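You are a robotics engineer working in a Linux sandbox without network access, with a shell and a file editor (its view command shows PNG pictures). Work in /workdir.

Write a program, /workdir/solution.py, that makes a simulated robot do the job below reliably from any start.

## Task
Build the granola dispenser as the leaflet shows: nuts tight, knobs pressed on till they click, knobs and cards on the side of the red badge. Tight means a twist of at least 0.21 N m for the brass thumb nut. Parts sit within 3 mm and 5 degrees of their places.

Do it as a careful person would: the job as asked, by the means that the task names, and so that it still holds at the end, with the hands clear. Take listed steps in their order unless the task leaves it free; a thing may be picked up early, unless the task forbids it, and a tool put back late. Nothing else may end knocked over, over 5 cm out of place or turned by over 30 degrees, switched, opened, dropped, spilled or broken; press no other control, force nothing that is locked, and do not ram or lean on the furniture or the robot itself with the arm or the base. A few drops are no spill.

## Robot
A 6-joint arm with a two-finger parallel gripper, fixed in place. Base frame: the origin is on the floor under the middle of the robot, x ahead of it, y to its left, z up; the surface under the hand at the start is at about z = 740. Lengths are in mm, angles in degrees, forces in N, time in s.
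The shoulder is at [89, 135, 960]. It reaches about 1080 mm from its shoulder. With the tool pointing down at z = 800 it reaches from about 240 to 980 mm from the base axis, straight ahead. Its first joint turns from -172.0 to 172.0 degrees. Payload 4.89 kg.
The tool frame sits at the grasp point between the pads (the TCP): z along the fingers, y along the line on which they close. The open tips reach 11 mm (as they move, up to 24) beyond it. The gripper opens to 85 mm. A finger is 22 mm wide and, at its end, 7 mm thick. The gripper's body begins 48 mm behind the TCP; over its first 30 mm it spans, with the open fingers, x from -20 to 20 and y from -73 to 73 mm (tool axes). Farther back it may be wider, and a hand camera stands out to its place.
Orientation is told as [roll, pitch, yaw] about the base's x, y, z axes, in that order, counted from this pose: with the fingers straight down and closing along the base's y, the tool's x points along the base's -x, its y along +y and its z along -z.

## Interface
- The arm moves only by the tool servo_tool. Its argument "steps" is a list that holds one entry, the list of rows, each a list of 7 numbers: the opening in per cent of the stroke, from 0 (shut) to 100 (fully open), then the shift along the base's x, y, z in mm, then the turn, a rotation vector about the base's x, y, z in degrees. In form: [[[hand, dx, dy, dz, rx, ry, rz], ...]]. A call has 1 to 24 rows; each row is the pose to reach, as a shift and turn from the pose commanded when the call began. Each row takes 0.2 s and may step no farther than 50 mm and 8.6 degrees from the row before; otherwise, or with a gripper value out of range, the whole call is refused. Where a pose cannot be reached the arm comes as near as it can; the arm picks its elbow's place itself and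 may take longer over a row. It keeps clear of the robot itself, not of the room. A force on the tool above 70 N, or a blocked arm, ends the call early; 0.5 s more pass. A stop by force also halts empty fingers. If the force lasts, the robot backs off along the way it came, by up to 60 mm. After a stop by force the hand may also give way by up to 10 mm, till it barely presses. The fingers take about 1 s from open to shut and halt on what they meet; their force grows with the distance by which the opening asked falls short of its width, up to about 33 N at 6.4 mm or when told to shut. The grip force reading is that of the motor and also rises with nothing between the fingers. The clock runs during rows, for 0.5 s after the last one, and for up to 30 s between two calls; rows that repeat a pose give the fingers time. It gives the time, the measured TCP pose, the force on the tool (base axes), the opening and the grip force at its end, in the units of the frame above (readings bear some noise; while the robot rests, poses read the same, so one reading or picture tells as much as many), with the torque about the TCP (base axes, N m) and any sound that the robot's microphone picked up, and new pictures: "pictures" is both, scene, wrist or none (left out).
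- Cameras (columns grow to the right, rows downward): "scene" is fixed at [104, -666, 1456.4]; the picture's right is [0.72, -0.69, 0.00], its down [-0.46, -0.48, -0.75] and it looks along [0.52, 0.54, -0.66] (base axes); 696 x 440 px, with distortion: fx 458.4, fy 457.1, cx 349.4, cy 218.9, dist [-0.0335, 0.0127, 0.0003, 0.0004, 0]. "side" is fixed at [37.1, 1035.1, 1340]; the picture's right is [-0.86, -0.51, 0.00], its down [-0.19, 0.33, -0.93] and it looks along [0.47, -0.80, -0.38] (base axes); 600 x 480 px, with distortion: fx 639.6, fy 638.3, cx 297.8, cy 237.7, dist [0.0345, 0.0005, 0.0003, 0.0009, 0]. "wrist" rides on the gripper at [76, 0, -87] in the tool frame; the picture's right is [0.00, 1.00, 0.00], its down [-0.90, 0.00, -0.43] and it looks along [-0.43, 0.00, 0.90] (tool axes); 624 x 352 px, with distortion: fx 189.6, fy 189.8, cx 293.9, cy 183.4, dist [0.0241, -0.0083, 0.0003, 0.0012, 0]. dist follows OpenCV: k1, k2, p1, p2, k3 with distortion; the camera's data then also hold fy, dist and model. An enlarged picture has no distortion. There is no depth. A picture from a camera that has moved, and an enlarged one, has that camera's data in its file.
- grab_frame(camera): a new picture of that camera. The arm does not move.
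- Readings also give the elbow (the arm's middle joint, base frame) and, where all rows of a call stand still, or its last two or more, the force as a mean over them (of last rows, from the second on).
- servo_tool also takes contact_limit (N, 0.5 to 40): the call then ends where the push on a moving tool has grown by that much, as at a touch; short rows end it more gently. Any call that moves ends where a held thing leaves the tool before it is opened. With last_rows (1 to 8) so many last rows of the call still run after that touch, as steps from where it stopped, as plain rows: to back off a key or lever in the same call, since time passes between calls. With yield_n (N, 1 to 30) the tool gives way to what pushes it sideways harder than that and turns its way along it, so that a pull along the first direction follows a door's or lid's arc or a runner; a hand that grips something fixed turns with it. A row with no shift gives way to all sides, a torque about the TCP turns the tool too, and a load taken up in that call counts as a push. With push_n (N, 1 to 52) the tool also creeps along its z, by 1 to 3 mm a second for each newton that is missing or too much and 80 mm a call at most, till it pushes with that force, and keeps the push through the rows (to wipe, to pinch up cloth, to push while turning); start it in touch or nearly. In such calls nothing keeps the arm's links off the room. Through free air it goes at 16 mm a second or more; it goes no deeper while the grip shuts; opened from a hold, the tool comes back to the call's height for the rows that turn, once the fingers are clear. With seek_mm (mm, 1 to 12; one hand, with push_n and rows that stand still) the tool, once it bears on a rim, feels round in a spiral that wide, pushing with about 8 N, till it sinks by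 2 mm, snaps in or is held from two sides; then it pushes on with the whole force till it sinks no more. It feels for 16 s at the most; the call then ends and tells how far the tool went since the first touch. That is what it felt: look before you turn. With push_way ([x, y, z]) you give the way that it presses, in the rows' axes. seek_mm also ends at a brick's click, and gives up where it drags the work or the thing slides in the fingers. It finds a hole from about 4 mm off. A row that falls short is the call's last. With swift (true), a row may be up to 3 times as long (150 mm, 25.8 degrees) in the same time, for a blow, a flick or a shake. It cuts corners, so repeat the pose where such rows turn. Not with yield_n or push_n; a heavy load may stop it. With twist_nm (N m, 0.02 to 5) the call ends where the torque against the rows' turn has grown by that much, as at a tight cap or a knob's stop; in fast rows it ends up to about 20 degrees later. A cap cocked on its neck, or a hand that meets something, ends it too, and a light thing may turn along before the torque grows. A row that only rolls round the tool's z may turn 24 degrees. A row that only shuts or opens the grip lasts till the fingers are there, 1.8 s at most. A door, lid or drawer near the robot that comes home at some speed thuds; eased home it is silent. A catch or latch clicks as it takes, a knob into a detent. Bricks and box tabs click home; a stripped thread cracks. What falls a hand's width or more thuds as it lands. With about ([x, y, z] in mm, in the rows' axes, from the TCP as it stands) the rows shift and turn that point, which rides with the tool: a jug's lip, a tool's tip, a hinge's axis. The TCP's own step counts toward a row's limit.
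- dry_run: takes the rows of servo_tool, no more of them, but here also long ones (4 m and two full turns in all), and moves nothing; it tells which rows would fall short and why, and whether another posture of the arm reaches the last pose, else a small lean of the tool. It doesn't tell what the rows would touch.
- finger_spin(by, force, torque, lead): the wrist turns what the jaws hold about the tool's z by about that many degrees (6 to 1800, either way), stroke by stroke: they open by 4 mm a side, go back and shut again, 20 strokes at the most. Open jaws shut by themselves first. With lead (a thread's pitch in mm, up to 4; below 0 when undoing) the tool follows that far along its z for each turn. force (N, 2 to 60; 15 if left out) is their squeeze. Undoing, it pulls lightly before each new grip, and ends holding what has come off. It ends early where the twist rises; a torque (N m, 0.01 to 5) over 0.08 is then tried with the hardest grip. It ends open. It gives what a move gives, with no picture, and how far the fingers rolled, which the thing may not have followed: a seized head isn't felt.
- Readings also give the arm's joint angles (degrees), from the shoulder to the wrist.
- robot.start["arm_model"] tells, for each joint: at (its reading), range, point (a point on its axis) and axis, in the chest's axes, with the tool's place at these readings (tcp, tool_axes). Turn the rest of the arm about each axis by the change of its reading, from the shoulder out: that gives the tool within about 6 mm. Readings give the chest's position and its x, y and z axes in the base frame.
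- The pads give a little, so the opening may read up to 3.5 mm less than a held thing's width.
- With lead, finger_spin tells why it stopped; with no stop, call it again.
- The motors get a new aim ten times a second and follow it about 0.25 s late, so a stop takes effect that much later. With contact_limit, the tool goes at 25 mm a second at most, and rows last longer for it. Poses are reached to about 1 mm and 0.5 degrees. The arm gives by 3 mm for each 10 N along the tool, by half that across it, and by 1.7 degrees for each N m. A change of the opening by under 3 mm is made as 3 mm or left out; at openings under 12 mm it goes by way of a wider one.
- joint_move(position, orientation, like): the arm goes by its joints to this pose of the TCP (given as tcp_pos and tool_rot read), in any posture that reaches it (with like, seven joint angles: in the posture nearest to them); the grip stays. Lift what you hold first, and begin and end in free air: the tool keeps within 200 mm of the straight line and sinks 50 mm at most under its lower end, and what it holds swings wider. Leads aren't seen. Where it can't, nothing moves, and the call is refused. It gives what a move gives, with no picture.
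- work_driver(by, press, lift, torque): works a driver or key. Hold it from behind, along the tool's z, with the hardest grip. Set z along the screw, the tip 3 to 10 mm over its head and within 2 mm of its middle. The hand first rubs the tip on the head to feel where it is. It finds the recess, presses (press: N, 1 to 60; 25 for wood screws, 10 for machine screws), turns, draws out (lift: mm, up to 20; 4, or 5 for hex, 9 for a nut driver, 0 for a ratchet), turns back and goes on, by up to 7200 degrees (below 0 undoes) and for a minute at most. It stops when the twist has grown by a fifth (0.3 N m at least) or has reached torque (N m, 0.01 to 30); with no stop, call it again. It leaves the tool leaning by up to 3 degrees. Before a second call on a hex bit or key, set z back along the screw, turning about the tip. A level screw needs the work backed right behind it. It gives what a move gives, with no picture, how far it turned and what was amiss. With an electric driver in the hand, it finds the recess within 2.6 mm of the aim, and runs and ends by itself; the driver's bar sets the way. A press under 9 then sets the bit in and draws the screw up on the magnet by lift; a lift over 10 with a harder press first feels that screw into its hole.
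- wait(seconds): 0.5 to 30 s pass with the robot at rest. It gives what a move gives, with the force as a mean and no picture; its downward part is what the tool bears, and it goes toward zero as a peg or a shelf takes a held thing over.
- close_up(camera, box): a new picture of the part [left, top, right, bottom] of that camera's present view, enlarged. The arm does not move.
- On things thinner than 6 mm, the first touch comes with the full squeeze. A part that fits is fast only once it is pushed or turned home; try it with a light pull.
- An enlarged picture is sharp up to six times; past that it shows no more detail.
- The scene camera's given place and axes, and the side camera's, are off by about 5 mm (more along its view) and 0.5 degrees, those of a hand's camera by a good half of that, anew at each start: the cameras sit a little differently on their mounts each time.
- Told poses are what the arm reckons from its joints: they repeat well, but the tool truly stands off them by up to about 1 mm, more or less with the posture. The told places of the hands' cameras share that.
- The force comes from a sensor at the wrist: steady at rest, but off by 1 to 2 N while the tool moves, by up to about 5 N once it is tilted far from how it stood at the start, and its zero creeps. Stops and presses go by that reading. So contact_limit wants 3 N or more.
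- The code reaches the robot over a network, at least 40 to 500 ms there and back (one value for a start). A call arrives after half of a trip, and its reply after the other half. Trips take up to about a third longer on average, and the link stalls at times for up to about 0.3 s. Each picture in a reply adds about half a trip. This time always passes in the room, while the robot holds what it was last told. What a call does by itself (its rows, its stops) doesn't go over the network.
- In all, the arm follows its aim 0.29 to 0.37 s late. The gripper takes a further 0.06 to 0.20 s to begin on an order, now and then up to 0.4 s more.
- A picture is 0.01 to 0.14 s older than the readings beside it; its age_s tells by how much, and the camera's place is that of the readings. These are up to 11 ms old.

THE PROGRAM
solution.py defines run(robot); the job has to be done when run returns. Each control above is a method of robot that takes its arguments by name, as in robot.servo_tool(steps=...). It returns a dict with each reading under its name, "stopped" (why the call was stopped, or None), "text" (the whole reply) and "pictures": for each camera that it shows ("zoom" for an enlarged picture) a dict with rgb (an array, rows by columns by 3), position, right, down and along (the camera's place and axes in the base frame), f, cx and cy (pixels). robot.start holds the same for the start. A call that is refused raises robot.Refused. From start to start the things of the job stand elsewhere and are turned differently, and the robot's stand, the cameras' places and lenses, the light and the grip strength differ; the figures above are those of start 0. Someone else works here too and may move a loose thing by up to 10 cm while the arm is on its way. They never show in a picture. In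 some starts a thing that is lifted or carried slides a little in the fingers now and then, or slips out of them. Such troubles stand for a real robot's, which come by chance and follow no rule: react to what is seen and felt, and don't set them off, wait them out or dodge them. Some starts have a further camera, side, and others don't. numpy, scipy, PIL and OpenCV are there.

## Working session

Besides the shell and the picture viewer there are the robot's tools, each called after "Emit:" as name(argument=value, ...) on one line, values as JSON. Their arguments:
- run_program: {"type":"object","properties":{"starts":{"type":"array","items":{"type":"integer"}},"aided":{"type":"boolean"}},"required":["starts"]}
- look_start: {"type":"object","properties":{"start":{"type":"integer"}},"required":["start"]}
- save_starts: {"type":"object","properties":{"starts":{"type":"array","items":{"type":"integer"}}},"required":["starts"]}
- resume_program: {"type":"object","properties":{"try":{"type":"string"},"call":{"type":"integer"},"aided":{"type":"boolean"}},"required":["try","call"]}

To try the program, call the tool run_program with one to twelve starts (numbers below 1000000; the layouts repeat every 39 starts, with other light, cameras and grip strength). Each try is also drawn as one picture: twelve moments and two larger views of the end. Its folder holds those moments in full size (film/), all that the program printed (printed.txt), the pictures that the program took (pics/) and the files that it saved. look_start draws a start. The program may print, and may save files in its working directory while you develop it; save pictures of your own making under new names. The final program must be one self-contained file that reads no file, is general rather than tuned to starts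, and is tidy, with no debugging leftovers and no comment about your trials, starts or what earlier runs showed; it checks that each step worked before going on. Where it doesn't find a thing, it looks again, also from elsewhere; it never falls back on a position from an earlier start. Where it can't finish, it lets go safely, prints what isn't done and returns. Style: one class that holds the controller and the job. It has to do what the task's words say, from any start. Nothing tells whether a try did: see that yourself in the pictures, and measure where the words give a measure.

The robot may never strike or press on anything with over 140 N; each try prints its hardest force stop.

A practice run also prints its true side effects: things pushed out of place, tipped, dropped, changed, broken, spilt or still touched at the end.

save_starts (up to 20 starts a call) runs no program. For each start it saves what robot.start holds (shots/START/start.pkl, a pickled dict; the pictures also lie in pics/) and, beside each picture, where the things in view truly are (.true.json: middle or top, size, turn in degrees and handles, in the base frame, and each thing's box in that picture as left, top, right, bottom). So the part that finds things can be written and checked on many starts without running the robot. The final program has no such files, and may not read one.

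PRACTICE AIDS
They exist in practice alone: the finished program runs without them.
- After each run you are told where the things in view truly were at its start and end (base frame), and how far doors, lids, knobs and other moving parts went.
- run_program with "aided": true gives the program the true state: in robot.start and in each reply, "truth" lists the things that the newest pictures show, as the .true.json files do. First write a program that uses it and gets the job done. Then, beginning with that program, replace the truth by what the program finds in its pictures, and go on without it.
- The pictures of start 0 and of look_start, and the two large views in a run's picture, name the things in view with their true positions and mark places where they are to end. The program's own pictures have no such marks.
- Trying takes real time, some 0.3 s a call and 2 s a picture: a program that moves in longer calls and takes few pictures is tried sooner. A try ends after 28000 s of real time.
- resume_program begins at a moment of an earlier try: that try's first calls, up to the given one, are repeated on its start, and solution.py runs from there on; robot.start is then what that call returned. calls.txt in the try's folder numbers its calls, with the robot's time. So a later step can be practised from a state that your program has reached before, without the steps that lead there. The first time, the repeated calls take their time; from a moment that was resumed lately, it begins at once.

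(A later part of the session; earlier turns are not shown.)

```bash
cd /workdir/dev && cat > EXP.py <<'E'
print(j.robot.start['text'][:900])
E
sed -n '841,843p' /workdir/runs/035_start13/calls.txt; python3 - <<'E'
import glob,re,numpy as np
# contact-limited calls that ended short without a stop
n=0
for f in sorted(glob.glob('/workdir/runs/0[23]*/trace.txt')):
    prev=None
    for l in open(f):
        m=re.match(r"(\d+) (\w+) (\{.*?\}) (?:\d+x\[(.*?)\])? -> \[(.*?)\] \[(.*?)\].* w\S+ (.*)",l)
        if not m: continue
        p=np.array([float(x) for x in m[5].split(',')])
        if m[4] and prev is not None and not m[7].startswith('stopped'):
            d=np.array([float(x) for x in m[4].split()])[1:4]
            if np.linalg.norm(prev+d-p)>6 and 'contact' in m[3]: print(f.split('/')[-2],m[1],m[3],d,(p-prev).round(1),m[6]); n+=1
        prev=p
print(n)
E
```

```text
841 2249.2 s servo_tool
842 2251.2 s servo_tool
843 2253.2 s servo_tool
020_start0 409 {'contact_limit': 4} [  0.04   0.09 -22.06] [-0.2 -0.1 -9.7] 0.2, 0.1, -0.5
020_start0 411 {'contact_limit': 3} [  0.02   0.05 -15.53] [-0.1  0.  -3.1] 0.2, 0.1, -0.5
020_start0 412 {'contact_limit': 8} [  0.02   0.04 -12.63] [ 0.   0.  -0.1] 0.2, 0.1, -0.5
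020_start0 414 {'contact_limit': 3} [  0.02   0.04 -15.53] [ 0.2 -0.3 -2.6] 0.2, 0.1, -0.5
020_start0 415 {'contact_limit': 12} [ 1.000e-02  4.000e-02 -1.273e+01] [ 0.   0.  -0.1] 0.1, -0.1, -0.5
020_start0 417 {'contact_limit': 3} [ 1.000e-02  3.000e-02 -1.563e+01] [ 0.   0.  -1.7] 0.1, -0.1, -0.5
020_start0 418 {'contact_limit': 18} [ 1.000e-02  3.000e-02 -1.273e+01] [ 0.1  0.2 -0.1] -0.1, 0.0, -0.5
020_start0 420 {'contact_limit': 3} [ 1.000e-02  3.000e-02 -1.562e+01] [ 0.   0.  -1.7] -0.1, 0.0, -0.5
020_start0 421 {'contact_limit': 25} [ 1.000e-02  2.000e-02 -1.272e+01] [ 0.3  0.2 -1.1] -0.1, -0.3, -0.5
020_start0 424 {'contact_limit': 35} [  0.     0.   -12.62] [ 0.4  0.1 -0.5] -0.1, -0.2, -0.4
021_start0 485 {'contact_limit': 4.0} [ 3.000e-02  8.000e-02 -3.149e+01] [  0.    0.1 -14.1] -0.2, -0.7, -90.7
021_start0 488 {'contact_limit': 4.0} [  0.05   0.03 -20.35] [ 0.2  0.  -3. ] -0.2, -0.7, -90.7
021_start0 491 {'contact_limit': 4.0} [  0.1    0.17 -20.28] [ 0.3  0.5 -2.5] -0.2, -0.7, -90.7
021_start0 494 {'contact_limit': 4.0} [ 3.000e-02  2.000e-02 -2.038e+01] [ 0.2 -0.1 -3.1] -0.2, -0.7, -90.7
021_start0 497 {'contact_limit': 4.0} [ -0.    -0.04 -20.38] [ 0.   0.2 -3.2] -0.2, -0.7, -90.7
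021_start0 500 {'contact_limit': 4.0} [  0.07   0.07 -20.28] [ 0.2  0.1 -3. ] -0.2, -0.7, -90.7
021_start0 503 {'contact_limit': 4.0} [  0.07   0.1  -20.28] [ 0.4  0.2 -2.9] -0.2, -0.7, -90.7
021_start0 512 {'contact_limit': 4.0} [ 2.00e-02  0.00e+00 -3.15e+01] [  0.2   0.3 -14. ] -0.3, -0.8, -90.7
021_start0 515 {'contact_limit': 4.0} [ -0.06  -0.17 -20.54] [ 0.2 -0.2 -2.9] -0.3, -0.8, -90.7
021_start0 518 {'contact_limit': 4.0} [ -0.08  -0.06 -20.57] [ 0.  -0.4 -3. ] -0.3, -0.8, -90.7
021_start0 521 {'contact_limit': 4.0} [-1.000e-02  4.000e-02 -2.052e+01] [ 0.1  0.1 -3.1] -0.2, -0.7, -90.6
021_start0 524 {'contact_limit': 4.0} [ -0.13   0.13 -20.44] [ 0.3  0.3 -3. ] -0.2, -0.6, -90.6
021_start0 527 {'contact_limit': 4.0} [ 2.000e-02  1.900e-01 -2.047e+01] [ 0.   0.1 -3.1] -0.2, -0.6, -90.6
021_start0 530 {'contact_limit': 4.0} [ -0.03   0.12 -20.42] [ 0.2  0.2 -2.9] -0.2, -0.6, -90.6
021_start0 539 {'contact_limit': 4.0} [-6.000e-02  3.000e-02 -3.148e+01] [  0.1   0.  -12.8] -0.2, -0.9, -90.6
021_start0 542 {'contact_limit': 4.0} [  0.04   0.15 -21.54] [ 0.2  0.  -3. ] -0.2, -0.9, -90.6
021_start0 545 {'contact_limit': 4.0} [-1.400e-01 -1.000e-02 -2.132e+01] [ 0.   0.2 -2.9] -0.6, -1.3, -90.6
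021_start0 548 {'contact_limit': 4.0} [-1.000e-02 -4.000e-02 -2.132e+01] [ 0.   0.1 -2.8] -0.6, -1.3, -90.6
021_start0 551 {'contact_limit': 4.0} [ -0.06   0.13 -21.27] [ 0.   0.4 -2.6] -0.2, -1.2, -90.6
021_start0 554 {'contact_limit': 4.0} [  0.06   0.12 -21.37] [ 0.   0.1 -3.1] -0.1, -1.2, -90.6
021_start0 557 {'contact_limit': 4.0} [  0.04   0.09 -21.32] [ 0.2  0.2 -2.6] -0.1, -1.2, -90.6
022_start0 485 {'contact_limit': 4.0} [ 0.000e+00 -2.000e-02 -3.152e+01] [ -0.3   0.  -13. ] -0.2, -0.1, -90.0
023_start1 76 {'contact_limit': 4.0} [-9.0000e-02 -6.0000e-02 -1.1239e+02] [  -0.4   -0.4 -104.9] -0.1, 0.0, -90.1
023_start1 78 {'contact_limit': 4.0} [-0.01 -0.   -7.17] [-0.6  0.7  0.3] -0.2, 0.0, -90.1
023_start1 108 {'contact_limit': 4.0} [ -0.11   0.09 -25.6 ] [-0.2  0.2 -9.4] 0.4, -0.2, -90.4
023_start1 111 {'contact_limit': 4.0} [ -0.04   0.06 -19.63] [  0.5   0.2 -12. ] 0.3, 0.0, -90.0
023_start1 114 {'contact_limit': 4.0} [ -0.19   0.25 -10.98] [ 0.3  1.1 -3.8] 0.3, 0.0, -90.0
023_start1 185 {'contact_limit': 4.0} [ 1.000e-02  0.000e+00 -2.792e+01] [  0.9   0.2 -14.8] 0.0, 0.2, -90.2
023_start1 211 {'contact_limit': 4.0} [ -0.1    0.04 -27.81] [  0.6  -0.2 -14.2] -0.1, -35.3, -90.1
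023_start1 213 {'contact_limit': 4.0} [ -0.05   0.02 -13.35] [ 0.6  0.2 -5.1] -0.2, -35.3, -90.1
023_start1 350 {'contact_limit': 4} [21.05  0.3   0.12] [5.  0.1 0.6] 0.6, -44.7, 0.7
023_start1 351 {'contact_limit': 4} [15.59  0.22  0.09] [ 0.3 -0.5  0.3] 0.6, -44.7, 0.7
023_start1 352 {'contact_limit': 6} [15.3   0.22  0.09] [0.5 0.  0. ] 0.6, -44.7, 0.7
023_start1 353 {'contact_limit': 8} [14.8   0.21  0.08] [ 3.   0.3 -0.1] 0.6, -44.7, 0.6
023_start5 103 {'contact_limit': 4.0} [-2.000e-02  6.000e-02 -2.539e+01] [-0.2  0.1 -3.2] -0.3, 0.3, -90.3
023_start5 106 {'contact_limit': 4.0} [  0.11  -0.04 -24.92] [ 0.3 -0.2 -2.5] -0.3, 0.0, -90.2
023_start5 109 {'contact_limit': 4.0} [ 1.000e-02  4.000e-02 -2.489e+01] [ 0.3 -0.1 -2.5] -0.3, 0.1, -90.2
023_start5 112 {'contact_limit': 4.0} [ -0.07   0.12 -24.99] [ 0.3 -0.2 -3.1] 0.0, 0.3, -90.3
023_start5 186 {'contact_limit': 4.0} [ -0.15   0.1  -28.1 ] [ -1.1   0.6 -15.9] -0.3, -0.1, -90.0
023_start5 189 {'contact_limit': 4.0} [  0.05  -0.03 -15.76] [-1.   0.1 -2. ] -0.5, -0.1, -90.0
023_start5 191 {'contact_limit': 4.0} [  0.05  -0.02 -13.61] [-0.3 -0.2 -0.4] -0.1, -0.1, -90.0
023_start5 193 {'contact_limit': 4.0} [  0.04  -0.02 -13.11] [-0.1  0.  -5.9] 0.0, 0.0, -90.1
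023_start5 328 {'contact_limit': 4} [21.23 -0.19  0.18] [15.3  0.   1.1] 0.1, -44.4, -0.6
023_start5 470 {'contact_limit': 4.0} [ -0.     0.1  -31.45] [ 0.   0.5 -2.9] 0.5, -0.2, -90.4
023_start5 473 {'contact_limit': 4.0} [  0.05   0.   -31.43] [-0.1  0.  -3.1] -0.1, 0.2, -90.4
023_start5 476 {'contact_limit': 4.0} [-5.000e-02 -1.000e-02 -3.143e+01] [-0.2  0.  -3.5] -0.1, 0.1, -90.4
023_start5 479 {'contact_limit': 4.0} [ 2.000e-02  1.000e-02 -3.108e+01] [ 0.1 -0.2 -2.8] 0.4, 0.2, -90.4
023_start5 482 {'contact_limit': 4.0} [ -0.13   0.   -31.11] [-0.5 -0.2 -2.9] 0.4, 0.2, -90.4
023_start5 485 {'contact_limit': 4.0} [ 1.000e-01  2.000e-02 -3.113e+01] [ 0.   0.1 -3. ] 0.4, 0.2, -90.4
023_start5 488 {'contact_limit': 4.0} [ 5.000e-02 -3.000e-02 -3.095e+01] [-0.5  0.3 -2.1] 0.0, -0.3, -90.4
023_start5 497 {'contact_limit': 4.0} [-3.000e-02 -1.100e-01 -3.147e+01] [-0.1  0.1 -3. ] 0.4, 0.1, -90.9
023_start5 500 {'contact_limit': 4.0} [ 7.000e-02 -3.000e-02 -3.138e+01] [ 0.  -0.1 -3.2] 0.4, 0.1, -90.9
023_start5 503 {'contact_limit': 4.0} [-1.000e-01 -2.000e-02 -3.118e+01] [-0.3  0.  -3. ] -0.1, 0.0, -90.9
023_start5 506 {'contact_limit': 4.0} [-5.000e-02  3.000e-02 -3.125e+01] [-0.5  0.2 -3.5] -0.1, 0.0, -90.9
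023_start5 509 {'contact_limit': 4.0} [-1.000e-01  2.000e-02 -3.103e+01] [ 0.2  0.  -2.9] 0.4, 0.1, -90.9
023_start5 512 {'contact_limit': 4.0} [-3.000e-02 -2.000e-02 -3.105e+01] [ 0.1  0.1 -3.1] 0.5, 0.1, -90.9
023_start5 515 {'contact_limit': 4.0} [-3.000e-02 -7.000e-02 -3.093e+01] [-0.5  0.3 -2.5] 0.1, 0.1, -90.5
023_start5 524 {'contact_limit': 4.0} [ -0.06  -0.05 -31.55] [-0.2 -0.2 -3.6] 0.1, 0.0, -90.5
023_start5 527 {'contact_limit': 4.0} [  0.04  -0.1  -31.11] [-0.3 -0.6 -2.9] 0.1, 0.1, -90.5
023_start5 530 {'contact_limit': 4.0} [-1.000e-02  6.000e-02 -3.111e+01] [-0.1 -0.1 -2.8] 0.4, 0.1, -90.9
023_start5 533 {'contact_limit': 4.0} [-3.000e-02 -4.000e-02 -3.111e+01] [-0.3  0.  -2.7] 0.4, 0.1, -90.9
023_start5 536 {'contact_limit': 4.0} [ 7.000e-02  3.000e-02 -3.108e+01] [ 0.  -0.1 -2.8] 0.5, 0.1, -90.9
023_start5 539 {'contact_limit': 4.0} [ -0.11  -0.16 -31.11] [-0.5 -0.5 -3.1] 0.4, 0.1, -90.9
023_start5 542 {'contact_limit': 4.0} [ -0.06   0.07 -31.13] [-0.1 -0.2 -3. ] 0.4, 0.1, -90.9
023_start7 173 {'contact_limit': 4.0} [ -0.12   0.04 -27.79] [ -1.   -0.5 -20.7] 0.1, 0.1, -89.8
023_start7 198 {'contact_limit': 4.0} [-1.500e-01 -1.000e-02 -2.787e+01] [ -0.7  -0.5 -14.7] -0.3, 0.0, -90.0
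023_start7 201 {'contact_limit': 4.0} [  0.04  -0.04 -16.06] [-0.7 -0.2 -2.1] -0.3, 0.0, -90.0
023_start7 203 {'contact_limit': 4.0} [  0.04  -0.03 -13.88] [-0.1  0.  -0.1] -0.3, 0.0, -90.0
023_start7 205 {'contact_limit': 4.0} [  0.04  -0.03 -13.88] [0. 0. 0.] 0.0, -0.2, -89.8
023_start7 207 {'contact_limit': 4.0} [  0.04  -0.04 -14.38] [-0.3 -0.2 -0.8] 0.1, -0.2, -89.8
023_start7 211 {'contact_limit': 4.0} [  0.04   0.02 -16.13] [ 0.1 -0.6 -1.9] 0.1, -0.3, -89.8
023_start7 213 {'contact_limit': 4.0} [  0.04   0.02 -14.38] [-0.5 -0.6 -1.1] 0.1, -0.2, -89.8
023_start7 216 {'contact_limit': 4.0} [ -0.03   0.15 -16.06] [-0.1  0.  -0.7] 0.1, -0.2, -90.2
023_start7 333 {'contact_limit': 4} [2.128e+01 4.000e-02 1.000e-02] [4.2 0.1 0.3] -0.1, -45.7, 0.1
023_start7 334 {'contact_limit': 4} [1.732e+01 4.000e-02 1.000e-02] [0.7 0.  0.6] -0.1, -45.8, 0.2
023_start7 335 {'contact_limit': 6} [1.662e+01 3.000e-02 1.000e-02] [ 0.2 -0.2 -0.5] -0.1, -45.8, 0.2
023_start7 336 {'contact_limit': 8} [1.642e+01 3.000e-02 1.000e-02] [1.4 0.1 0.4] -0.1, -45.7, 0.2
023_start8 123 {'contact_limit': 4.0} [ -0.11  -0.03 -25.49] [-0.1 -0.7 -3.8] -0.1, 0.1, -90.0
023_start8 196 {'contact_limit': 4.0} [  0.04  -0.08 -27.83] [  0.3  -1.2 -19.8] 0.2, 0.0, -90.0
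023_start8 199 {'contact_limit': 4.0} [  0.17   0.17 -10.73] [ 1.1  0.  -2.8] 0.2, -0.1, -90.0
023_start8 334 {'contact_limit': 4} [21.29 -0.05  0.13] [ 5.8 -1.   0.7] -0.4, -44.7, 0.2
023_start8 335 {'contact_limit': 4} [15.77 -0.04  0.1 ] [0.5 0.3 0.4] -0.4, -44.7, 0.2
023_start8 336 {'contact_limit': 6} [15.27 -0.03  0.09] [ 0.   0.  -0.2] -0.4, -44.7, 0.2
023_start8 337 {'contact_limit': 8} [15.27 -0.03  0.09] [0.6 0.1 0.8] -0.4, -44.7, 0.2
024_start2 539 {'contact_limit': 4.0} [ -0.03   0.18 -12.73] [ 0.3  0.1 -2.6] -0.1, -0.1, -15.2
024_start2 542 {'contact_limit': 4.0} [ -0.03   0.05 -12.5 ] [ 0.   0.  -1.6] 0.0, -0.1, -15.2
024_start2 545 {'contact_limit': 4.0} [ -0.03  -0.04 -12.5 ] [-0.1 -0.3 -1.9] -0.1, -0.5, -15.2
024_start2 548 {'contact_limit': 4.0} [ -0.05   0.14 -12.53] [-0.5  0.5 -2.1] -0.1, -0.5, -15.2
024_start2 551 {'contact_limit': 4.0} [ -0.12  -0.25 -12.75] [-0.6 -0.2 -2.7] -0.1, -0.5, -15.2
024_start2 554 {'contact_limit': 4.0} [ -0.07  -0.08 -12.5 ] [ 0.  0. -2.] -0.1, -0.5, -15.2
024_start2 557 {'contact_limit': 4.0} [  0.03  -0.16 -12.7 ] [-0.2  0.  -2.6] 0.0, -0.5, -15.2
024_start2 566 {'contact_limit': 4.0} [  0.02   0.04 -12.63] [-0.2  0.1 -2.2] -0.1, -0.4, -15.2
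024_start2 569 {'contact_limit': 4.0} [  0.12   0.09 -12.76] [ 0.4  0.5 -3.7] 0.0, -0.8, -14.9
024_start2 572 {'contact_limit': 4.0} [ -0.     0.02 -12.79] [ 0.2 -0.1 -4.8] -0.1, -0.7, -14.9
024_start2 575 {'contact_limit': 4.0} [ -0.03  -0.   -11.88] [ 0.5  0.  -4.8] 0.0, -0.9, -14.9
024_start2 578 {'contact_limit': 4.0} [ -0.03  -0.16 -10.61] [-0.1 -0.5 -4.1] 0.1, -0.9, -14.9
024_start7 269 {'contact_limit': 4.0} [ -0.06   0.14 -12.56] [-0.2  0.6 -5.7] -0.2, -35.2, -89.2
024_start7 272 {'contact_limit': 4.0} [-0.1  -0.01 -9.71] [ 0.1 -0.6 -2.3] 0.0, -35.6, -89.9
027_start5 230 {'contact_limit': 4.0} [   0.      0.   -115.59] [  0.3   0.  -88.9] 0.5, 62.6, 8.1
027_start5 279 {'contact_limit': 4.0} [  0.     0.   -99.79] [  0.   -0.8 -67.9] 0.3, -61.9, -96.9
029_start1 295 {'contact_limit': 4.0} [ 4.000e-02  4.000e-02 -5.538e+01] [  0.2   0.  -44. ] 0.0, 5.0, -89.4
029_start1 298 {'contact_limit': 4.0} [ 1.000e-02  1.100e-01 -1.396e+01] [ 0.2  0.  -4.8] 0.0, 5.0, -89.4
029_start11 584 {'contact_limit': 4.0} [ 3.000e-02 -8.000e-02 -3.152e+01] [  0.6  -1.1 -13.3] -0.1, -0.2, 1.8
029_start11 587 {'contact_limit': 4.0} [ -0.07  -0.03 -21.32] [ 0.  -0.5 -3.1] -0.1, -0.2, 1.8
029_start11 590 {'contact_limit': 4.0} [ 1.000e-02  5.000e-02 -2.127e+01] [ 0.5 -0.4 -2.7] -0.1, -0.2, 1.3
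029_start11 593 {'contact_limit': 4.0} [ -0.08   0.1  -21.3 ] [-0.2 -0.1 -2.9] -0.1, -0.2, 1.3
029_start11 596 {'contact_limit': 4.0} [ -0.11  -0.05 -21.35] [-0.4 -0.5 -3.1] -0.1, -0.2, 1.8
029_start11 645 {'contact_limit': 4.0} [  0.04  -0.17 -12.56] [-0.2  0.1 -1.6] 0.0, 0.0, -58.7
029_start6 354 {'contact_limit': 4.0} [ 0.24 21.18  0.06] [0.5 6.1 0.4] 1.2, 44.9, -89.9
029_start6 357 {'contact_limit': 4.0} [ 1.700e-01  2.088e+01 -1.000e-02] [0.3 5.2 0.8] 1.2, 44.8, -89.9
029_start6 360 {'contact_limit': 4.0} [ 0.16 21.13  0.1 ] [ 0.3  5.1 -0.1] 1.2, 44.9, -90.0
029_start6 431 {'contact_limit': 4.0} [-21.19  -0.14  -0.12] [-7.9 -0.9  0.4] 0.2, 0.0, -0.5
029_start6 517 {'contact_limit': 4.0} [  0.   0. -40.] [ 0.2  0.  -2.5] 7.1, -15.0, -75.8
029_start7 369 {'contact_limit': 4.0} [-21.16   0.14  -0.13] [-8.1  0.1  0.4] 0.0, 0.0, -1.2
029_start7 370 {'contact_limit': 4} [-12.93   0.09  -0.08] [ 0.   0.  -0.1] 0.0, 0.0, -1.2
029_start7 371 {'contact_limit': 6} [-12.93   0.09  -0.08] [-0.4  0.2  0.2] 0.0, 0.0, -1.2
029_start7 401 {'contact_limit': 4.0} [-2.700e-01 -2.117e+01  1.000e-02] [-0.7 -7.7  0.4] -1.5, 44.8, 88.3
029_start7 402 {'contact_limit': 4} [-1.700e-01 -1.336e+01  1.000e-02] [ 0.2 -0.4  0.1] -1.5, 44.8, 88.4
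029_start7 539 {'contact_limit': 4.0} [ 2.000e-02  4.000e-02 -3.145e+01] [  0.4  -0.4 -13.1] 0.0, 0.3, -1.5
029_start7 542 {'contact_limit': 4.0} [  0.07   0.17 -21.12] [ 0.7  0.7 -2.6] 0.0, 0.2, -1.5
029_start7 545 {'contact_limit': 4.0} [  0.06  -0.06 -21.2 ] [ 0.4 -0.4 -2.8] 0.0, 0.3, -1.5
029_start7 548 {'contact_limit': 4.0} [-5.000e-02  2.000e-02 -2.105e+01] [ 0.5 -0.3 -2.6] 0.3, 0.2, -1.5
029_start7 551 {'contact_limit': 4.0} [ -0.12  -0.18 -20.93] [ 0.5 -1.3 -2.9] 0.1, 0.5, -1.5
029_start7 554 {'contact_limit': 4.0} [ -0.1    0.12 -20.83] [ 0.3 -0.6 -2.6] 0.0, 0.3, -1.6
029_start7 557 {'contact_limit': 4.0} [ -0.07  -0.06 -20.85] [ 0.2 -0.4 -2.9] 0.0, 0.3, -1.6
029_start7 589 {'contact_limit': 4.0} [ 6.000e-02 -1.000e-02 -1.273e+01] [-0.1  0.1 -2.9] -0.4, -0.4, -0.2
029_start7 592 {'contact_limit': 4.0} [  0.06   0.06 -12.68] [ 0.8  0.7 -2.6] -0.4, -0.4, -0.2
029_start7 595 {'contact_limit': 4.0} [ -0.14  -0.13 -12.46] [ 0.1  0.  -2.1] 0.0, -0.3, 0.3
029_start7 598 {'contact_limit': 4.0} [ 1.000e-02 -1.000e-02 -1.266e+01] [-0.2  0.3 -2.7] -0.4, -0.4, -0.3
029_start7 601 {'contact_limit': 4.0} [  0.11  -0.04 -12.61] [ 0.   0.3 -2.5] -0.4, -0.4, -0.2
029_start7 627 {'contact_limit': 4.0} [  0.03  -0.08 -12.57] [-0.3  0.2 -2.4] -0.1, 0.3, -30.7
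029_start7 629 {'contact_limit': 4.0} [  0.03  -0.06 -10.08] [-0.1  0.  -0.1] -0.1, 0.3, -30.7
029_start7 632 {'contact_limit': 4.0} [ -0.04  -0.1  -12.64] [-0.2  0.1 -3.2] -0.1, 0.4, -30.7
029_start7 635 {'contact_limit': 4.0} [ -0.1   -0.   -12.57] [ 0.2  0.2 -2.2] 0.3, 0.0, -30.2
029_start7 638 {'contact_limit': 4.0} [  0.07   0.02 -12.4 ] [ 0.2  0.1 -1.8] 0.0, 0.1, -30.6
029_start7 641 {'contact_limit': 4.0} [ -0.02   0.02 -12.65] [ 0.2  0.2 -2.8] 0.0, 0.1, -30.6
029_start7 643 {'contact_limit': 4.0} [ -0.02   0.02 -10.08] [0.  0.1 0. ] 0.0, 0.1, -30.6
029_start7 646 {'contact_limit': 4.0} [ 4.000e-02 -1.000e-02 -1.265e+01] [-0.1  0.  -2.9] 0.0, 0.1, -30.6
029_start7 649 {'contact_limit': 4.0} [  0.17   0.07 -12.6 ] [ 0.6  0.3 -2.5] 0.0, 0.1, -30.6
029_start8 662 {'contact_limit': 4.0} [ -0.05   0.07 -12.54] [-0.1  0.  -2.3] 0.0, -0.1, -12.8
030_start1 536 {'contact_limit': 5} [ 4.000e-02 -8.000e-02 -5.404e+01] [-0.5  0.  -8.3] 0.2, 0.1, -114.7
030_start1 568 {'contact_limit': 5} [-1.100e-01  5.000e-02 -5.403e+01] [ 0.1 -0.1 -8.5] -0.1, 0.0, -115.3
030_start1 600 {'contact_limit': 5} [ 1.000e-02 -6.000e-02 -5.403e+01] [-0.4 -0.2 -8.5] 0.2, 0.0, -115.0
030_start1 632 {'contact_limit': 5} [-5.000e-02  2.000e-02 -5.412e+01] [ 0.3  0.  -8.9] -0.2, 0.1, -114.9
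030_start1 696 {'contact_limit': 5} [  0.15   0.07 -54.18] [ 0.6  0.3 -8.7] 0.0, -0.1, -115.7
030_start1 728 {'contact_limit': 5} [ 2.000e-02 -6.000e-02 -5.405e+01] [ 0.5 -0.2 -8.6] -0.3, -0.3, -115.7
030_start1 760 {'contact_limit': 5} [ 1.500e-01  3.000e-02 -5.414e+01] [ 0.9  0.3 -9. ] 0.1, 0.0, -115.7
030_start1 792 {'contact_limit': 5} [-8.000e-02  2.000e-02 -5.415e+01] [ 0.   0.5 -8.6] -0.1, -0.2, -116.1
030_start11 420 {'contact_limit': 4.0} [-2.128e+01  1.000e-02  6.000e-02] [-7.5 -0.3  1. ] 0.2, 0.1, -1.6
030_start11 423 {'contact_limit': 4.0} [-19.92   0.06   0.08] [-5.6 -0.4  1. ] 0.2, 0.2, -1.6
030_start11 424 {'contact_limit': 4} [-14.02  -1.16   0.06] [-0.5 -0.2  0.5] 0.2, 0.1, -1.6
030_start11 425 {'contact_limit': 6} [-13.47  -1.11   0.05] [-0.1  0.   0.3] 0.2, -0.2, -1.6
030_start11 426 {'contact_limit': 8} [-13.37  -1.11   0.05] [-0.9 -0.1  0.7] -0.2, 0.1, -1.5
030_start13 148 {'contact_limit': 4.0} [-1.000e-02  4.000e-02 -2.551e+01] [  0.1   0.2 -11.7] 0.1, -0.5, -89.5
030_start13 151 {'contact_limit': 4.0} [ 1.000e-02  2.000e-02 -1.699e+01] [ 0.1 -0.2 -4.9] 0.2, -0.5, -89.8
030_start13 153 {'contact_limit': 4.0} [ 1.000e-02  1.000e-02 -1.254e+01] [-0.2  0.1 -0.6] 0.3, -0.4, -89.7
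030_start13 536 {'contact_limit': 4.0} [ 2.000e-02 -5.000e-02 -3.143e+01] [ 0.1 -0.1 -3. ] 0.2, -0.1, -90.1
030_start13 561 {'contact_limit': 4.0} [  0.1    0.05 -31.48] [-0.5  0.2 -3.1] 0.7, 0.2, -90.2
030_start13 564 {'contact_limit': 4.0} [ 1.200e-01 -3.000e-02 -3.132e+01] [ 0.2 -0.1 -2.7] 0.3, 0.2, -90.2
030_start13 567 {'contact_limit': 4.0} [ -0.08  -0.08 -31.27] [ 0.3 -0.1 -2.7] 0.3, 0.2, -90.2
030_start13 570 {'contact_limit': 4.0} [ -0.08   0.07 -31.38] [ 0.   0.1 -3.2] 0.3, 0.2, -90.2
030_start13 595 {'contact_limit': 4.0} [-1.000e-02 -9.000e-02 -1.259e+01] [ 0.2 -0.4 -5.4] 0.1, -0.5, 0.3
030_start13 598 {'contact_limit': 4.0} [-1.000e-02  1.000e-02 -1.013e+01] [ 0.   0.1 -2.7] -0.1, -0.4, 0.1
030_start13 601 {'contact_limit': 4.0} [ 1.000e-02  1.200e-01 -1.013e+01] [ 0.4  0.1 -2.9] -0.1, -0.1, 0.1
030_start13 604 {'contact_limit': 4.0} [ 1.000e-02  1.200e-01 -1.012e+01] [ 0.   0.  -2.9] 0.0, -0.1, 0.1
030_start13 607 {'contact_limit': 4.0} [  0.04   0.04 -10.05] [-0.1  0.  -3. ] -0.1, -0.1, 0.1
030_start13 610 {'contact_limit': 4.0} [-0.04 -0.1  -9.93] [ 0.1  0.1 -2.9] 0.0, -0.1, 0.1
030_start13 613 {'contact_limit': 4.0} [ 0.09  0.05 -9.82] [-0.1  0.  -2.4] 0.0, -0.1, 0.1
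030_start6 524 {'contact_limit': 4.0} [ 3.00e-02 -4.00e-02 -3.16e+01] [ 0.2  0.  -3.6] 0.2, -0.1, -90.3
030_start6 527 {'contact_limit': 4.0} [  0.2   -0.09 -31.35] [ 1.1  0.  -3.2] 0.2, -0.1, -90.2
030_start6 552 {'contact_limit': 4.0} [-1.50e-01  2.00e-02 -3.16e+01] [-0.6  0.1 -3.8] -0.1, -0.1, -91.2
030_start6 555 {'contact_limit': 4.0} [ -0.07  -0.11 -31.05] [-0.3  0.  -2.5] -0.1, -0.1, -91.2
030_start7 111 {'contact_limit': 4.0} [-4.000e-02  1.000e-02 -2.543e+01] [ -0.5  -0.2 -12.4] 0.0, 0.1, -89.7
030_start7 114 {'contact_limit': 4.0} [ -0.06   0.08 -15.9 ] [-0.5  0.1 -3.5] 0.1, -0.1, -89.8
030_start7 117 {'contact_limit': 4.0} [ -0.02   0.03 -15.51] [-0.4 -0.1 -3.2] -0.2, 0.2, -90.0
030_start7 179 {'contact_limit': 5} [-5.000e-02 -1.200e-01 -8.059e+01] [ -0.2  -0.4 -73.7] -0.1, 0.2, 3.2
030_start7 238 {'contact_limit': 4.0} [ -0.08   0.03 -27.93] [ -0.5  -0.7 -21.4] 0.0, 14.9, -89.4
030_start7 457 {'contact_limit': 4.0} [21.33 -0.23  0.1 ] [14.4 -0.4  0.3] -0.5, -45.8, 0.2
030_start7 483 {'contact_limit': 4.0} [21.26 -0.23 -0.05] [14.6 -0.7 -0.2] 1.8, -45.5, -1.3
030_start7 644 {'contact_limit': 4.0} [ -0.09  -0.03 -12.57] [ 0.   0.  -2.5] 0.3, 0.0, -0.9
030_start7 647 {'contact_limit': 4.0} [  0.06  -0.19 -12.57] [ 0.2 -0.6 -2.7] 0.2, 0.4, -0.9
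030_start7 650 {'contact_limit': 4.0} [ -0.09  -0.05 -12.54] [-0.3 -0.1 -2.8] 0.2, 0.4, -0.9
030_start7 653 {'contact_limit': 4.0} [ -0.07   0.05 -12.58] [ 0.3  0.  -2.8] 0.1, 0.4, -0.9
030_start7 655 {'contact_limit': 4.0} [-0.05  0.04 -9.78] [-0.7 -0.1 -0.1] 0.1, 0.4, -0.9
030_start7 658 {'contact_limit': 4.0} [ -0.19   0.05 -12.53] [ 0.1 -0.1 -2.8] 0.1, 0.4, -0.9
030_start7 660 {'contact_limit': 4.0} [-0.15  0.04 -9.59] [0. 0. 0.] 0.1, 0.4, -1.4
030_start7 663 {'contact_limit': 4.0} [  0.13   0.11 -12.53] [ 0.6 -0.2 -2.7] 0.1, 0.4, -1.4
030_start7 666 {'contact_limit': 4.0} [  0.2    0.03 -12.53] [ 1.   0.5 -2.9] 0.1, 0.4, -1.4
030_start7 675 {'contact_limit': 4.0} [  0.07   0.02 -12.58] [ 0.1  0.  -2.9] 0.1, 0.4, -0.9
030_start7 678 {'contact_limit': 4.0} [  0.02  -0.09 -12.63] [-0.1 -0.2 -3.2] 0.2, 0.7, -0.9
030_start7 680 {'contact_limit': 4.0} [ 0.02 -0.07 -9.53] [-0.1  0.   0. ] 0.2, 0.6, -0.9
030_start7 683 {'contact_limit': 4.0} [  0.    -0.05 -12.53] [-0.2  0.  -2.8] 0.2, 0.7, -0.9
030_start7 686 {'contact_limit': 4.0} [  0.03   0.05 -12.56] [-0.1  0.1 -2.9] 0.2, 0.7, -0.9
030_start7 689 {'contact_limit': 4.0} [  0.12  -0.13 -12.53] [ 0.1 -0.4 -2.9] 0.2, 0.6, -0.9
030_start7 691 {'contact_limit': 4.0} [ 0.1  -0.1  -9.64] [-0.1  0.   0. ] 0.2, 0.6, -0.9
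030_start7 693 {'contact_limit': 4.0} [ 0.1  -0.1  -9.63] [-0.1  0.1  0. ] 0.2, 0.6, -0.9
030_start7 696 {'contact_limit': 4.0} [  0.05   0.08 -12.41] [-0.1  0.2 -2.3] 0.2, 0.7, -0.9
030_start7 699 {'contact_limit': 4.0} [  0.12  -0.07 -12.48] [-0.3 -0.4 -2.9] 0.2, 0.7, -0.9
030_start7 708 {'contact_limit': 4.0} [ -0.03   0.03 -12.56] [ 0.2 -0.2 -2.7] 0.2, 1.0, -0.9
030_start7 711 {'contact_limit': 4.0} [ -0.06  -0.02 -12.46] [ 0.   0.1 -2.3] 0.2, 1.0, -0.9
030_start7 714 {'contact_limit': 4.0} [  0.12   0.09 -12.54] [-0.1  0.1 -2.7] 0.3, 1.0, -0.9
030_start7 717 {'contact_limit': 4.0} [ -0.23   0.09 -12.54] [-0.6 -0.1 -2.6] 0.2, 1.4, -0.4
030_start7 720 {'contact_limit': 4.0} [ -0.03  -0.04 -12.56] [-0.4  0.  -2.7] 0.3, 1.1, -0.9
030_start7 723 {'contact_limit': 4.0} [  0.02   0.12 -12.54] [ 0.  -0.3 -2.6] 0.3, 1.1, -0.9
030_start7 726 {'contact_limit': 4.0} [  0.02   0.07 -12.54] [ 0.2  0.2 -2.8] 0.2, 1.2, -0.4
030_start7 756 {'contact_limit': 4.0} [ -0.06   0.   -12.65] [ 0.1  0.3 -3.4] 0.0, 0.2, -0.3
030_start7 759 {'contact_limit': 4.0} [ -0.09   0.07 -12.44] [ 0.2  0.  -3.3] 0.0, 0.0, -0.3
030_start7 762 {'contact_limit': 4.0} [ -0.08  -0.07 -12.19] [ 0.3  0.1 -2.9] 0.0, 0.2, -0.8
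030_start7 765 {'contact_limit': 4.0} [-1.800e-01  1.000e-02 -1.221e+01] [-0.2 -0.4 -2.9] 0.0, 0.2, -0.8
030_start7 768 {'contact_limit': 4.0} [-1.000e-02 -1.000e-01 -1.219e+01] [ 0.3  0.2 -2.5] -0.4, 0.0, -0.3
030_start7 770 {'contact_limit': 4.0} [-0.01 -0.08 -9.61] [0. 0. 0.] -0.4, -0.1, -0.3
030_start7 773 {'contact_limit': 4.0} [ -0.04  -0.18 -12.21] [-0.1  0.1 -2.9] -0.4, -0.1, -0.3
030_start7 776 {'contact_limit': 4.0} [ -0.06   0.04 -12.21] [ 0.  -0.2 -2.9] 0.0, 0.2, -0.8
030_start7 785 {'contact_limit': 4.0} [ -0.04   0.08 -12.64] [-0.3  0.2 -3.5] -0.1, 0.5, -0.4
030_start7 788 {'contact_limit': 4.0} [  0.09  -0.04 -12.3 ] [-0.1 -0.1 -2.9] -0.1, 0.5, -0.4
030_start7 791 {'contact_limit': 4.0} [  0.06   0.02 -12.3 ] [-0.1  0.2 -3. ] -0.1, 0.6, -0.3
030_start7 794 {'contact_limit': 4.0} [ -0.06   0.07 -12.2 ] [-0.3  0.1 -2.8] 0.0, 0.5, -0.4
030_start7 796 {'contact_limit': 4.0} [-0.05  0.05 -9.25] [-0.2  0.8  0.2] -0.1, 0.3, -0.3
030_start7 799 {'contact_limit': 4.0} [-1.000e-02 -7.000e-02 -1.225e+01] [-0.3  0.  -2.8] -0.2, 0.7, -0.4
030_start7 802 {'contact_limit': 4.0} [  0.09  -0.13 -12.25] [-0.3  0.  -2.8] -0.2, 0.8, 0.1
030_start7 805 {'contact_limit': 4.0} [  0.06  -0.   -12.25] [-0.3  0.1 -2.6] -0.2, 0.6, 0.1
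030_start7 814 {'contact_limit': 4.0} [-1.000e-02  1.100e-01 -1.252e+01] [ 0.  -0.1 -2.7] -0.3, 1.0, -0.4
030_start7 817 {'contact_limit': 4.0} [  0.12   0.03 -12.44] [ 0.3  0.1 -2.7] -0.2, 0.9, -0.3
030_start7 820 {'contact_limit': 4.0} [  0.07   0.02 -12.32] [ 0.2  0.  -2.8] -0.2, 0.9, -0.3
030_start7 822 {'contact_limit': 4.0} [ 0.05  0.01 -9.37] [-0.1  0.1 -0.1] 0.0, 0.8, -0.3
030_start7 825 {'contact_limit': 4.0} [  0.02  -0.11 -12.22] [ 0.2 -0.2 -2.6] -0.1, 1.2, -0.3
030_start7 828 {'contact_limit': 4.0} [ -0.04   0.03 -12.22] [ 0.5  0.2 -2.8] -0.1, 1.2, -0.3
030_start7 831 {'contact_limit': 4.0} [ -0.04  -0.   -12.24] [ 0.2  0.1 -2.8] -0.1, 1.2, -0.3
030_start7 834 {'contact_limit': 4.0} [  0.06  -0.1  -12.22] [ 0.5 -0.1 -2.6] -0.1, 1.2, -0.3
030_start7 864 {'contact_limit': 4.0} [ -0.06  -0.13 -12.59] [-0.6 -0.1 -5.7] 0.1, -0.6, 0.0
030_start7 866 {'contact_limit': 4.0} [-0.03 -0.07 -6.86] [-0.1  0.   0. ] 0.1, -0.6, -0.1
030_start7 869 {'contact_limit': 4.0} [ 0.16  0.09 -9.83] [ 0.5  0.  -2.6] 0.1, -0.6, -0.1
030_start7 872 {'contact_limit': 4.0} [ 0.01  0.1  -9.88] [-0.2  0.1 -3. ] 0.1, -0.4, -0.5
030_start7 875 {'contact_limit': 4.0} [ 0.04 -0.05 -9.86] [-0.3 -0.2 -3.1] 0.1, -0.4, -0.6
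030_start7 878 {'contact_limit': 4.0} [ 0.09  0.04 -9.71] [ 0.   0.  -2.9] 0.1, -0.4, -0.5
030_start7 881 {'contact_limit': 4.0} [ 0.14 -0.01 -9.56] [ 0.2  0.  -2.5] 0.1, -0.4, 0.0
030_start7 884 {'contact_limit': 4.0} [ 0.01  0.06 -9.71] [-0.2  0.1 -3. ] 0.1, -0.4, 0.0
030_start7 893 {'contact_limit': 4.0} [  0.03  -0.03 -12.57] [ 0.  -0.1 -5.3] 0.1, 4.4, 0.5
030_start7 896 {'contact_limit': 4.0} [  0.06  -0.13 -10.04] [ 0.  -0.6 -2.5] 0.1, 4.4, 0.5
030_start7 899 {'contact_limit': 4.0} [  0.03   0.05 -10.02] [ 0.1 -0.4 -3. ] 0.1, 4.4, 0.4
030_start7 902 {'contact_limit': 4.0} [ 0.03  0.05 -9.77] [-0.2  0.1 -3.1] 0.1, 4.4, 0.0
030_start7 905 {'contact_limit': 4.0} [ 0.01  0.17 -9.54] [-0.2  0.1 -2.9] 0.1, 4.5, 0.0
030_start7 908 {'contact_limit': 4.0} [-0.11 -0.04 -9.47] [-0.2 -0.1 -2.5] 0.1, 4.4, 0.0
030_start7 911 {'contact_limit': 4.0} [ 0.09  0.14 -9.54] [ 0.2  0.1 -2.9] 0.1, 4.7, 0.4
030_start8 175 {'contact_limit': 15} [ 0.  0. 12.] [-0.1 -0.2  0.3] -2.3, -2.0, -14.5
030_start8 208 {'contact_limit': 15} [ 0.  0. 12.] [0.6 0.  4.7] -2.4, -0.7, 0.1
030_start8 241 {'contact_limit': 15} [ 0.  0. 12.] [-0.2 -0.2  0.2] -1.8, -2.2, -12.4
030_start8 274 {'contact_limit': 15} [ 0.  0. 12.] [0.5 0.6 4.4] -1.5, 0.8, -30.2
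030_start8 307 {'contact_limit': 15} [ 0.  0. 12.] [0.1 0.  3.7] -1.8, 1.6, 0.0
030_start8 340 {'contact_limit': 15} [ 0.  0. 12.] [-0.1 -0.2  2.5] -2.2, -0.7, 0.0
030_start8 373 {'contact_limit': 15} [ 0.  0. 12.] [ 0.  -0.1  1.9] -2.2, -1.3, -6.5
030_start8 406 {'contact_limit': 15} [ 0.  0. 12.] [ 0.  -0.1  5.6] -3.6, -2.8, -20.3
033_start0 341 {'contact_limit': 3} [ -0.1   -0.05 -30.98] [ -0.4  -0.4 -24.9] -0.1, 0.1, -0.4
033_start0 422 {'contact_limit': 3} [ -0.05   0.08 -30.99] [ -0.7   0.5 -25. ] -0.2, -0.4, -45.4
033_start0 459 {'contact_limit': 3} [ -0.09  -0.07 -31.03] [ -0.4  -0.2 -25. ] 0.1, 0.0, -0.5
033_start2 112 {'contact_limit': 4.0} [ -0.06   0.11 -25.41] [-0.2  0.2 -3.6] -0.3, 0.0, -90.5
033_start2 115 {'contact_limit': 4.0} [ -0.18   0.08 -24.66] [-0.4  0.  -2.7] -0.3, 0.2, -90.5
033_start2 118 {'contact_limit': 4.0} [ -0.1    0.08 -24.56] [ -0.2   0.5 -11.6] -0.2, -0.3, -90.7
033_start2 121 {'contact_limit': 4.0} [  0.08  -0.02 -15.81] [ 0.   0.1 -2.1] 0.2, -0.2, -90.7
033_start2 124 {'contact_limit': 4.0} [  0.09  -0.19 -15.71] [ 0.3 -0.1 -2.7] -0.1, 0.1, -90.1
033_start2 370 {'contact_limit': 3} [  0.1    0.07 -31.15] [  0.3  -0.2 -24.8] 0.0, -44.5, -45.2
033_start3 614 {'contact_limit': 4.0} [  0.04   0.1  -31.54] [-0.4  0.1 -3. ] 169.5, -87.7, -169.3
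033_start3 617 {'contact_limit': 4.0} [-1.000e-02 -2.000e-02 -3.149e+01] [-0.6  0.3 -2.8] 169.6, -87.7, -169.4
033_start3 620 {'contact_limit': 4.0} [ -0.06   0.1  -31.51] [-0.4  0.1 -3.1] 169.8, -87.7, -169.6
033_start3 623 {'contact_limit': 4.0} [ 2.000e-02 -7.000e-02 -3.144e+01] [-0.5  0.  -3. ] 170.0, -87.7, -169.8
033_start4 111 {'contact_limit': 4.0} [-6.000e-02  1.000e-02 -2.534e+01] [  0.4  -0.1 -11.8] 0.2, 0.1, -89.9
033_start4 336 {'contact_limit': 4.0} [  0.   0. -40.] [ 0.   0.2 -1. ] 0.1, 0.1, -95.9
034_start13 178 {'contact_limit': 3} [ -0.1   -0.05 -31.07] [ -0.4   0.3 -24.9] -0.4, -45.1, -44.6
034_start13 219 {'contact_limit': 3} [-2.000e-02 -9.000e-02 -3.104e+01] [ -0.1  -0.5 -23.9] -5.0, -44.4, 3.1
034_start13 260 {'contact_limit': 3} [-5.000e-02 -1.000e-02 -3.114e+01] [ -0.2   0.  -25. ] 1.2, 59.9, -134.0
034_start13 303 {'contact_limit': 3} [-8.000e-02 -2.000e-02 -3.098e+01] [ -0.3  -0.6 -23.8] 3.1, 56.8, -132.4
035_start13 178 {'contact_limit': 3} [ 2.000e-02  3.000e-02 -3.103e+01] [  0.    0.  -24.9] 0.0, -45.0, -45.0
035_start13 219 {'contact_limit': 3} [ -0.    -0.1  -31.03] [ -0.2  -0.1 -24.1] -3.8, -44.8, 2.4
035_start13 261 {'contact_limit': 3} [-2.000e-02 -1.100e-01 -3.096e+01] [  0.1  -1.  -24.8] 0.3, 60.1, -134.6
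035_start13 304 {'contact_limit': 3} [  0.07  -0.04 -31.  ] [  0.2   0.  -23.4] 3.2, 57.1, -132.3
035_start13 346 {'contact_limit': 3} [  0.09   0.   -30.89] [  0.6  -0.3 -23.8] -0.7, 59.5, -179.7
035_start13 387 {'contact_limit': 3} [  0.06   0.05 -31.09] [  0.3  -0.1 -24.5] -0.6, -60.6, 0.3
035_start13 471 {'contact_limit': 3} [-6.000e-02 -1.000e-02 -3.098e+01] [  0.2  -0.1 -24.2] -1.4, -45.5, 0.8
035_start13 623 {'contact_limit': 3} [-1.000e-02 -1.000e-02 -3.098e+01] [  0.3   0.2 -24.4] 3.1, -40.3, -2.8
035_start13 842 {'contact_limit': 5} [ 47.09  -0.38 -27.14] [ 7.5 -0.5 -4.1] 0.6, 60.1, -179.8
035_start13 884 {'contact_limit': 3} [  0.07  -0.04 -30.97] [  0.4  -0.4 -23.1] 2.9, 60.6, 92.9
035_start13 926 {'contact_limit': 3} [  0.09   0.04 -30.95] [  0.4  -0.2 -24.5] 0.5, -34.2, -45.5
035_start13 1304 {'contact_limit': 4.0} [ 3.000e-02  1.500e-01 -3.145e+01] [  0.1   0.3 -20.9] 0.1, 0.0, -90.7
035_start13 1326 {'contact_limit': 4.0} [-3.000e-02  1.000e-02 -1.264e+01] [ 0.1 -0.2 -3.1] 0.0, -0.3, 0.6
035_start13 1329 {'contact_limit': 4.0} [  0.02   0.03 -12.62] [ 0.5  0.  -4.5] 0.0, -0.3, 0.6
035_start13 1332 {'contact_limit': 4.0} [ -0.04   0.09 -11.3 ] [ 0.3  0.5 -4.1] -0.1, -0.6, 0.6
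035_start13 1335 {'contact_limit': 4.0} [ 1.000e-02  2.000e-02 -1.052e+01] [ 0.4 -0.1 -3.2] 0.0, -0.6, 0.6
035_start13 1338 {'contact_limit': 4.0} [  0.09  -0.2  -10.05] [ 0.3 -0.3 -2.5] 0.0, -0.4, 0.3
035_start13 1341 {'contact_limit': 4.0} [ -0.11  -0.05 -10.1 ] [ 0.   0.  -2.8] 0.0, -0.6, 0.4
035_start13 1344 {'contact_limit': 4.0} [ 0.02  0.05 -9.97] [ 0.   0.4 -2.7] -0.1, -0.5, 0.4
035_start13 1346 {'contact_limit': 4.0} [ 0.01  0.03 -6.97] [0. 0. 0.] 0.0, -0.6, 0.4
301
```

Emit:
resume_program(try="035_start13", call=842)

```text
start 13: the program ran to its end; ended at 1877 s after 0 calls; force stops 0; side effects: none; picture: runs/036_start13/film.png
truly, at the start (base frame, mm): crumb catcher middle [549.0, -14.0, 748.0], turned -90.0 degrees; wooden bridge middle [666.0, -23.0, 745.0], turned -87.0 degrees; dispenser chute middle [705.0, 194.0, 758.0], turned -95.0 degrees; wheel housing middle [849.0, 432.0, 770.0], turned 180.0 degrees; hopper seal middle [584.0, 370.0, 747.0], turned 147.0 degrees; clear hopper middle [819.0, 229.0, 792.0], turned -93.0 degrees; hopper lid middle [829.0, 340.0, 754.0], turned -88.0 degrees; paddle wheel middle [597.0, 211.0, 759.0], turned -116.0 degrees; orange granola card middle [564.0, -390.0, 771.0], turned -111.0 degrees; dispenser chute middle [715.0, -199.0, 758.0], turned -85.0 degrees; wheel housing middle [595.0, -284.0, 770.0], turned 175.0 degrees; hopper seal middle [784.0, -457.0, 747.0], turned 4.0 degrees; clear hopper middle [701.0, -299.0, 792.0], turned -90.0 degrees; hopper lid middle [919.0, -444.0, 754.0], turned -25.0 degrees; paddle wheel middle [613.0, -194.0, 759.0], turned -86.0 degrees; teal muesli card middle [606.0, -406.0, 771.0], turned -111.0 degrees
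truly, at the end (base frame, mm): crumb catcher middle [796.0, 0.0, 759.0], turned -89.0 degrees; wooden bridge middle [796.0, 1.0, 843.0], turned -90.0 degrees; dispenser chute middle [705.0, 194.0, 758.0], turned -95.0 degrees; wheel housing middle [849.0, 432.0, 770.0], turned 180.0 degrees; hopper seal middle [584.0, 370.0, 747.0], turned 147.0 degrees; clear hopper middle [819.0, 229.0, 792.0], turned -93.0 degrees; hopper lid middle [829.0, 340.0, 754.0], turned -88.0 degrees; paddle wheel middle [597.0, 211.0, 759.0], turned -116.0 degrees; orange granola card middle [530.0, -255.0, 771.0], turned -78.0 degrees; dispenser chute middle [730.0, -183.0, 758.0], turned -81.0 degrees; wheel housing middle [561.0, -183.0, 770.0], turned -168.0 degrees; hopper seal middle [784.0, -457.0, 747.0], turned 4.0 degrees; clear hopper middle [702.0, -276.0, 792.0], turned -135.0 degrees; hopper lid middle [919.0, -444.0, 754.0], turned -25.0 degrees; paddle wheel middle [613.0, -158.0, 759.0], turned -123.0 degrees; teal muesli card middle [572.0, -244.0, 771.0], turned -78.0 degrees
t: 1876.9
tcp_pos: [170.5, -647.7, 851.9]
tool_rot: [144.3, 54.1, -100.6]
ft_force: [1.8, -6.1, 0.3]
moment: [-0.31, -0.17, 0.17]
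width: 72.5
finger_force: 0.0
joint angles: [-106.6, 79.1, 0.0, 87.5, -64.6, 49.5, -175.4]
elbow: [-52.9, -402.1, 1039.9]
out of reach, approached as far as the arm can: row 20 (row 20: joint 4, 6 at its end (1 is at the shoulder); short by 4.0 mm and 1.0 degrees)
joints allow a turn about the tool's z of: [350.0, 0.0]
chest position: [0.0, 0.0, 960.2]
chest axes: [[1.0, 0.0, 0.0], [0.0, 1.0, 0.0], [0.0, 0.0, 1.0]]
hardest press of base, trunk or arm so far: 79 N
stops so far: 9
```

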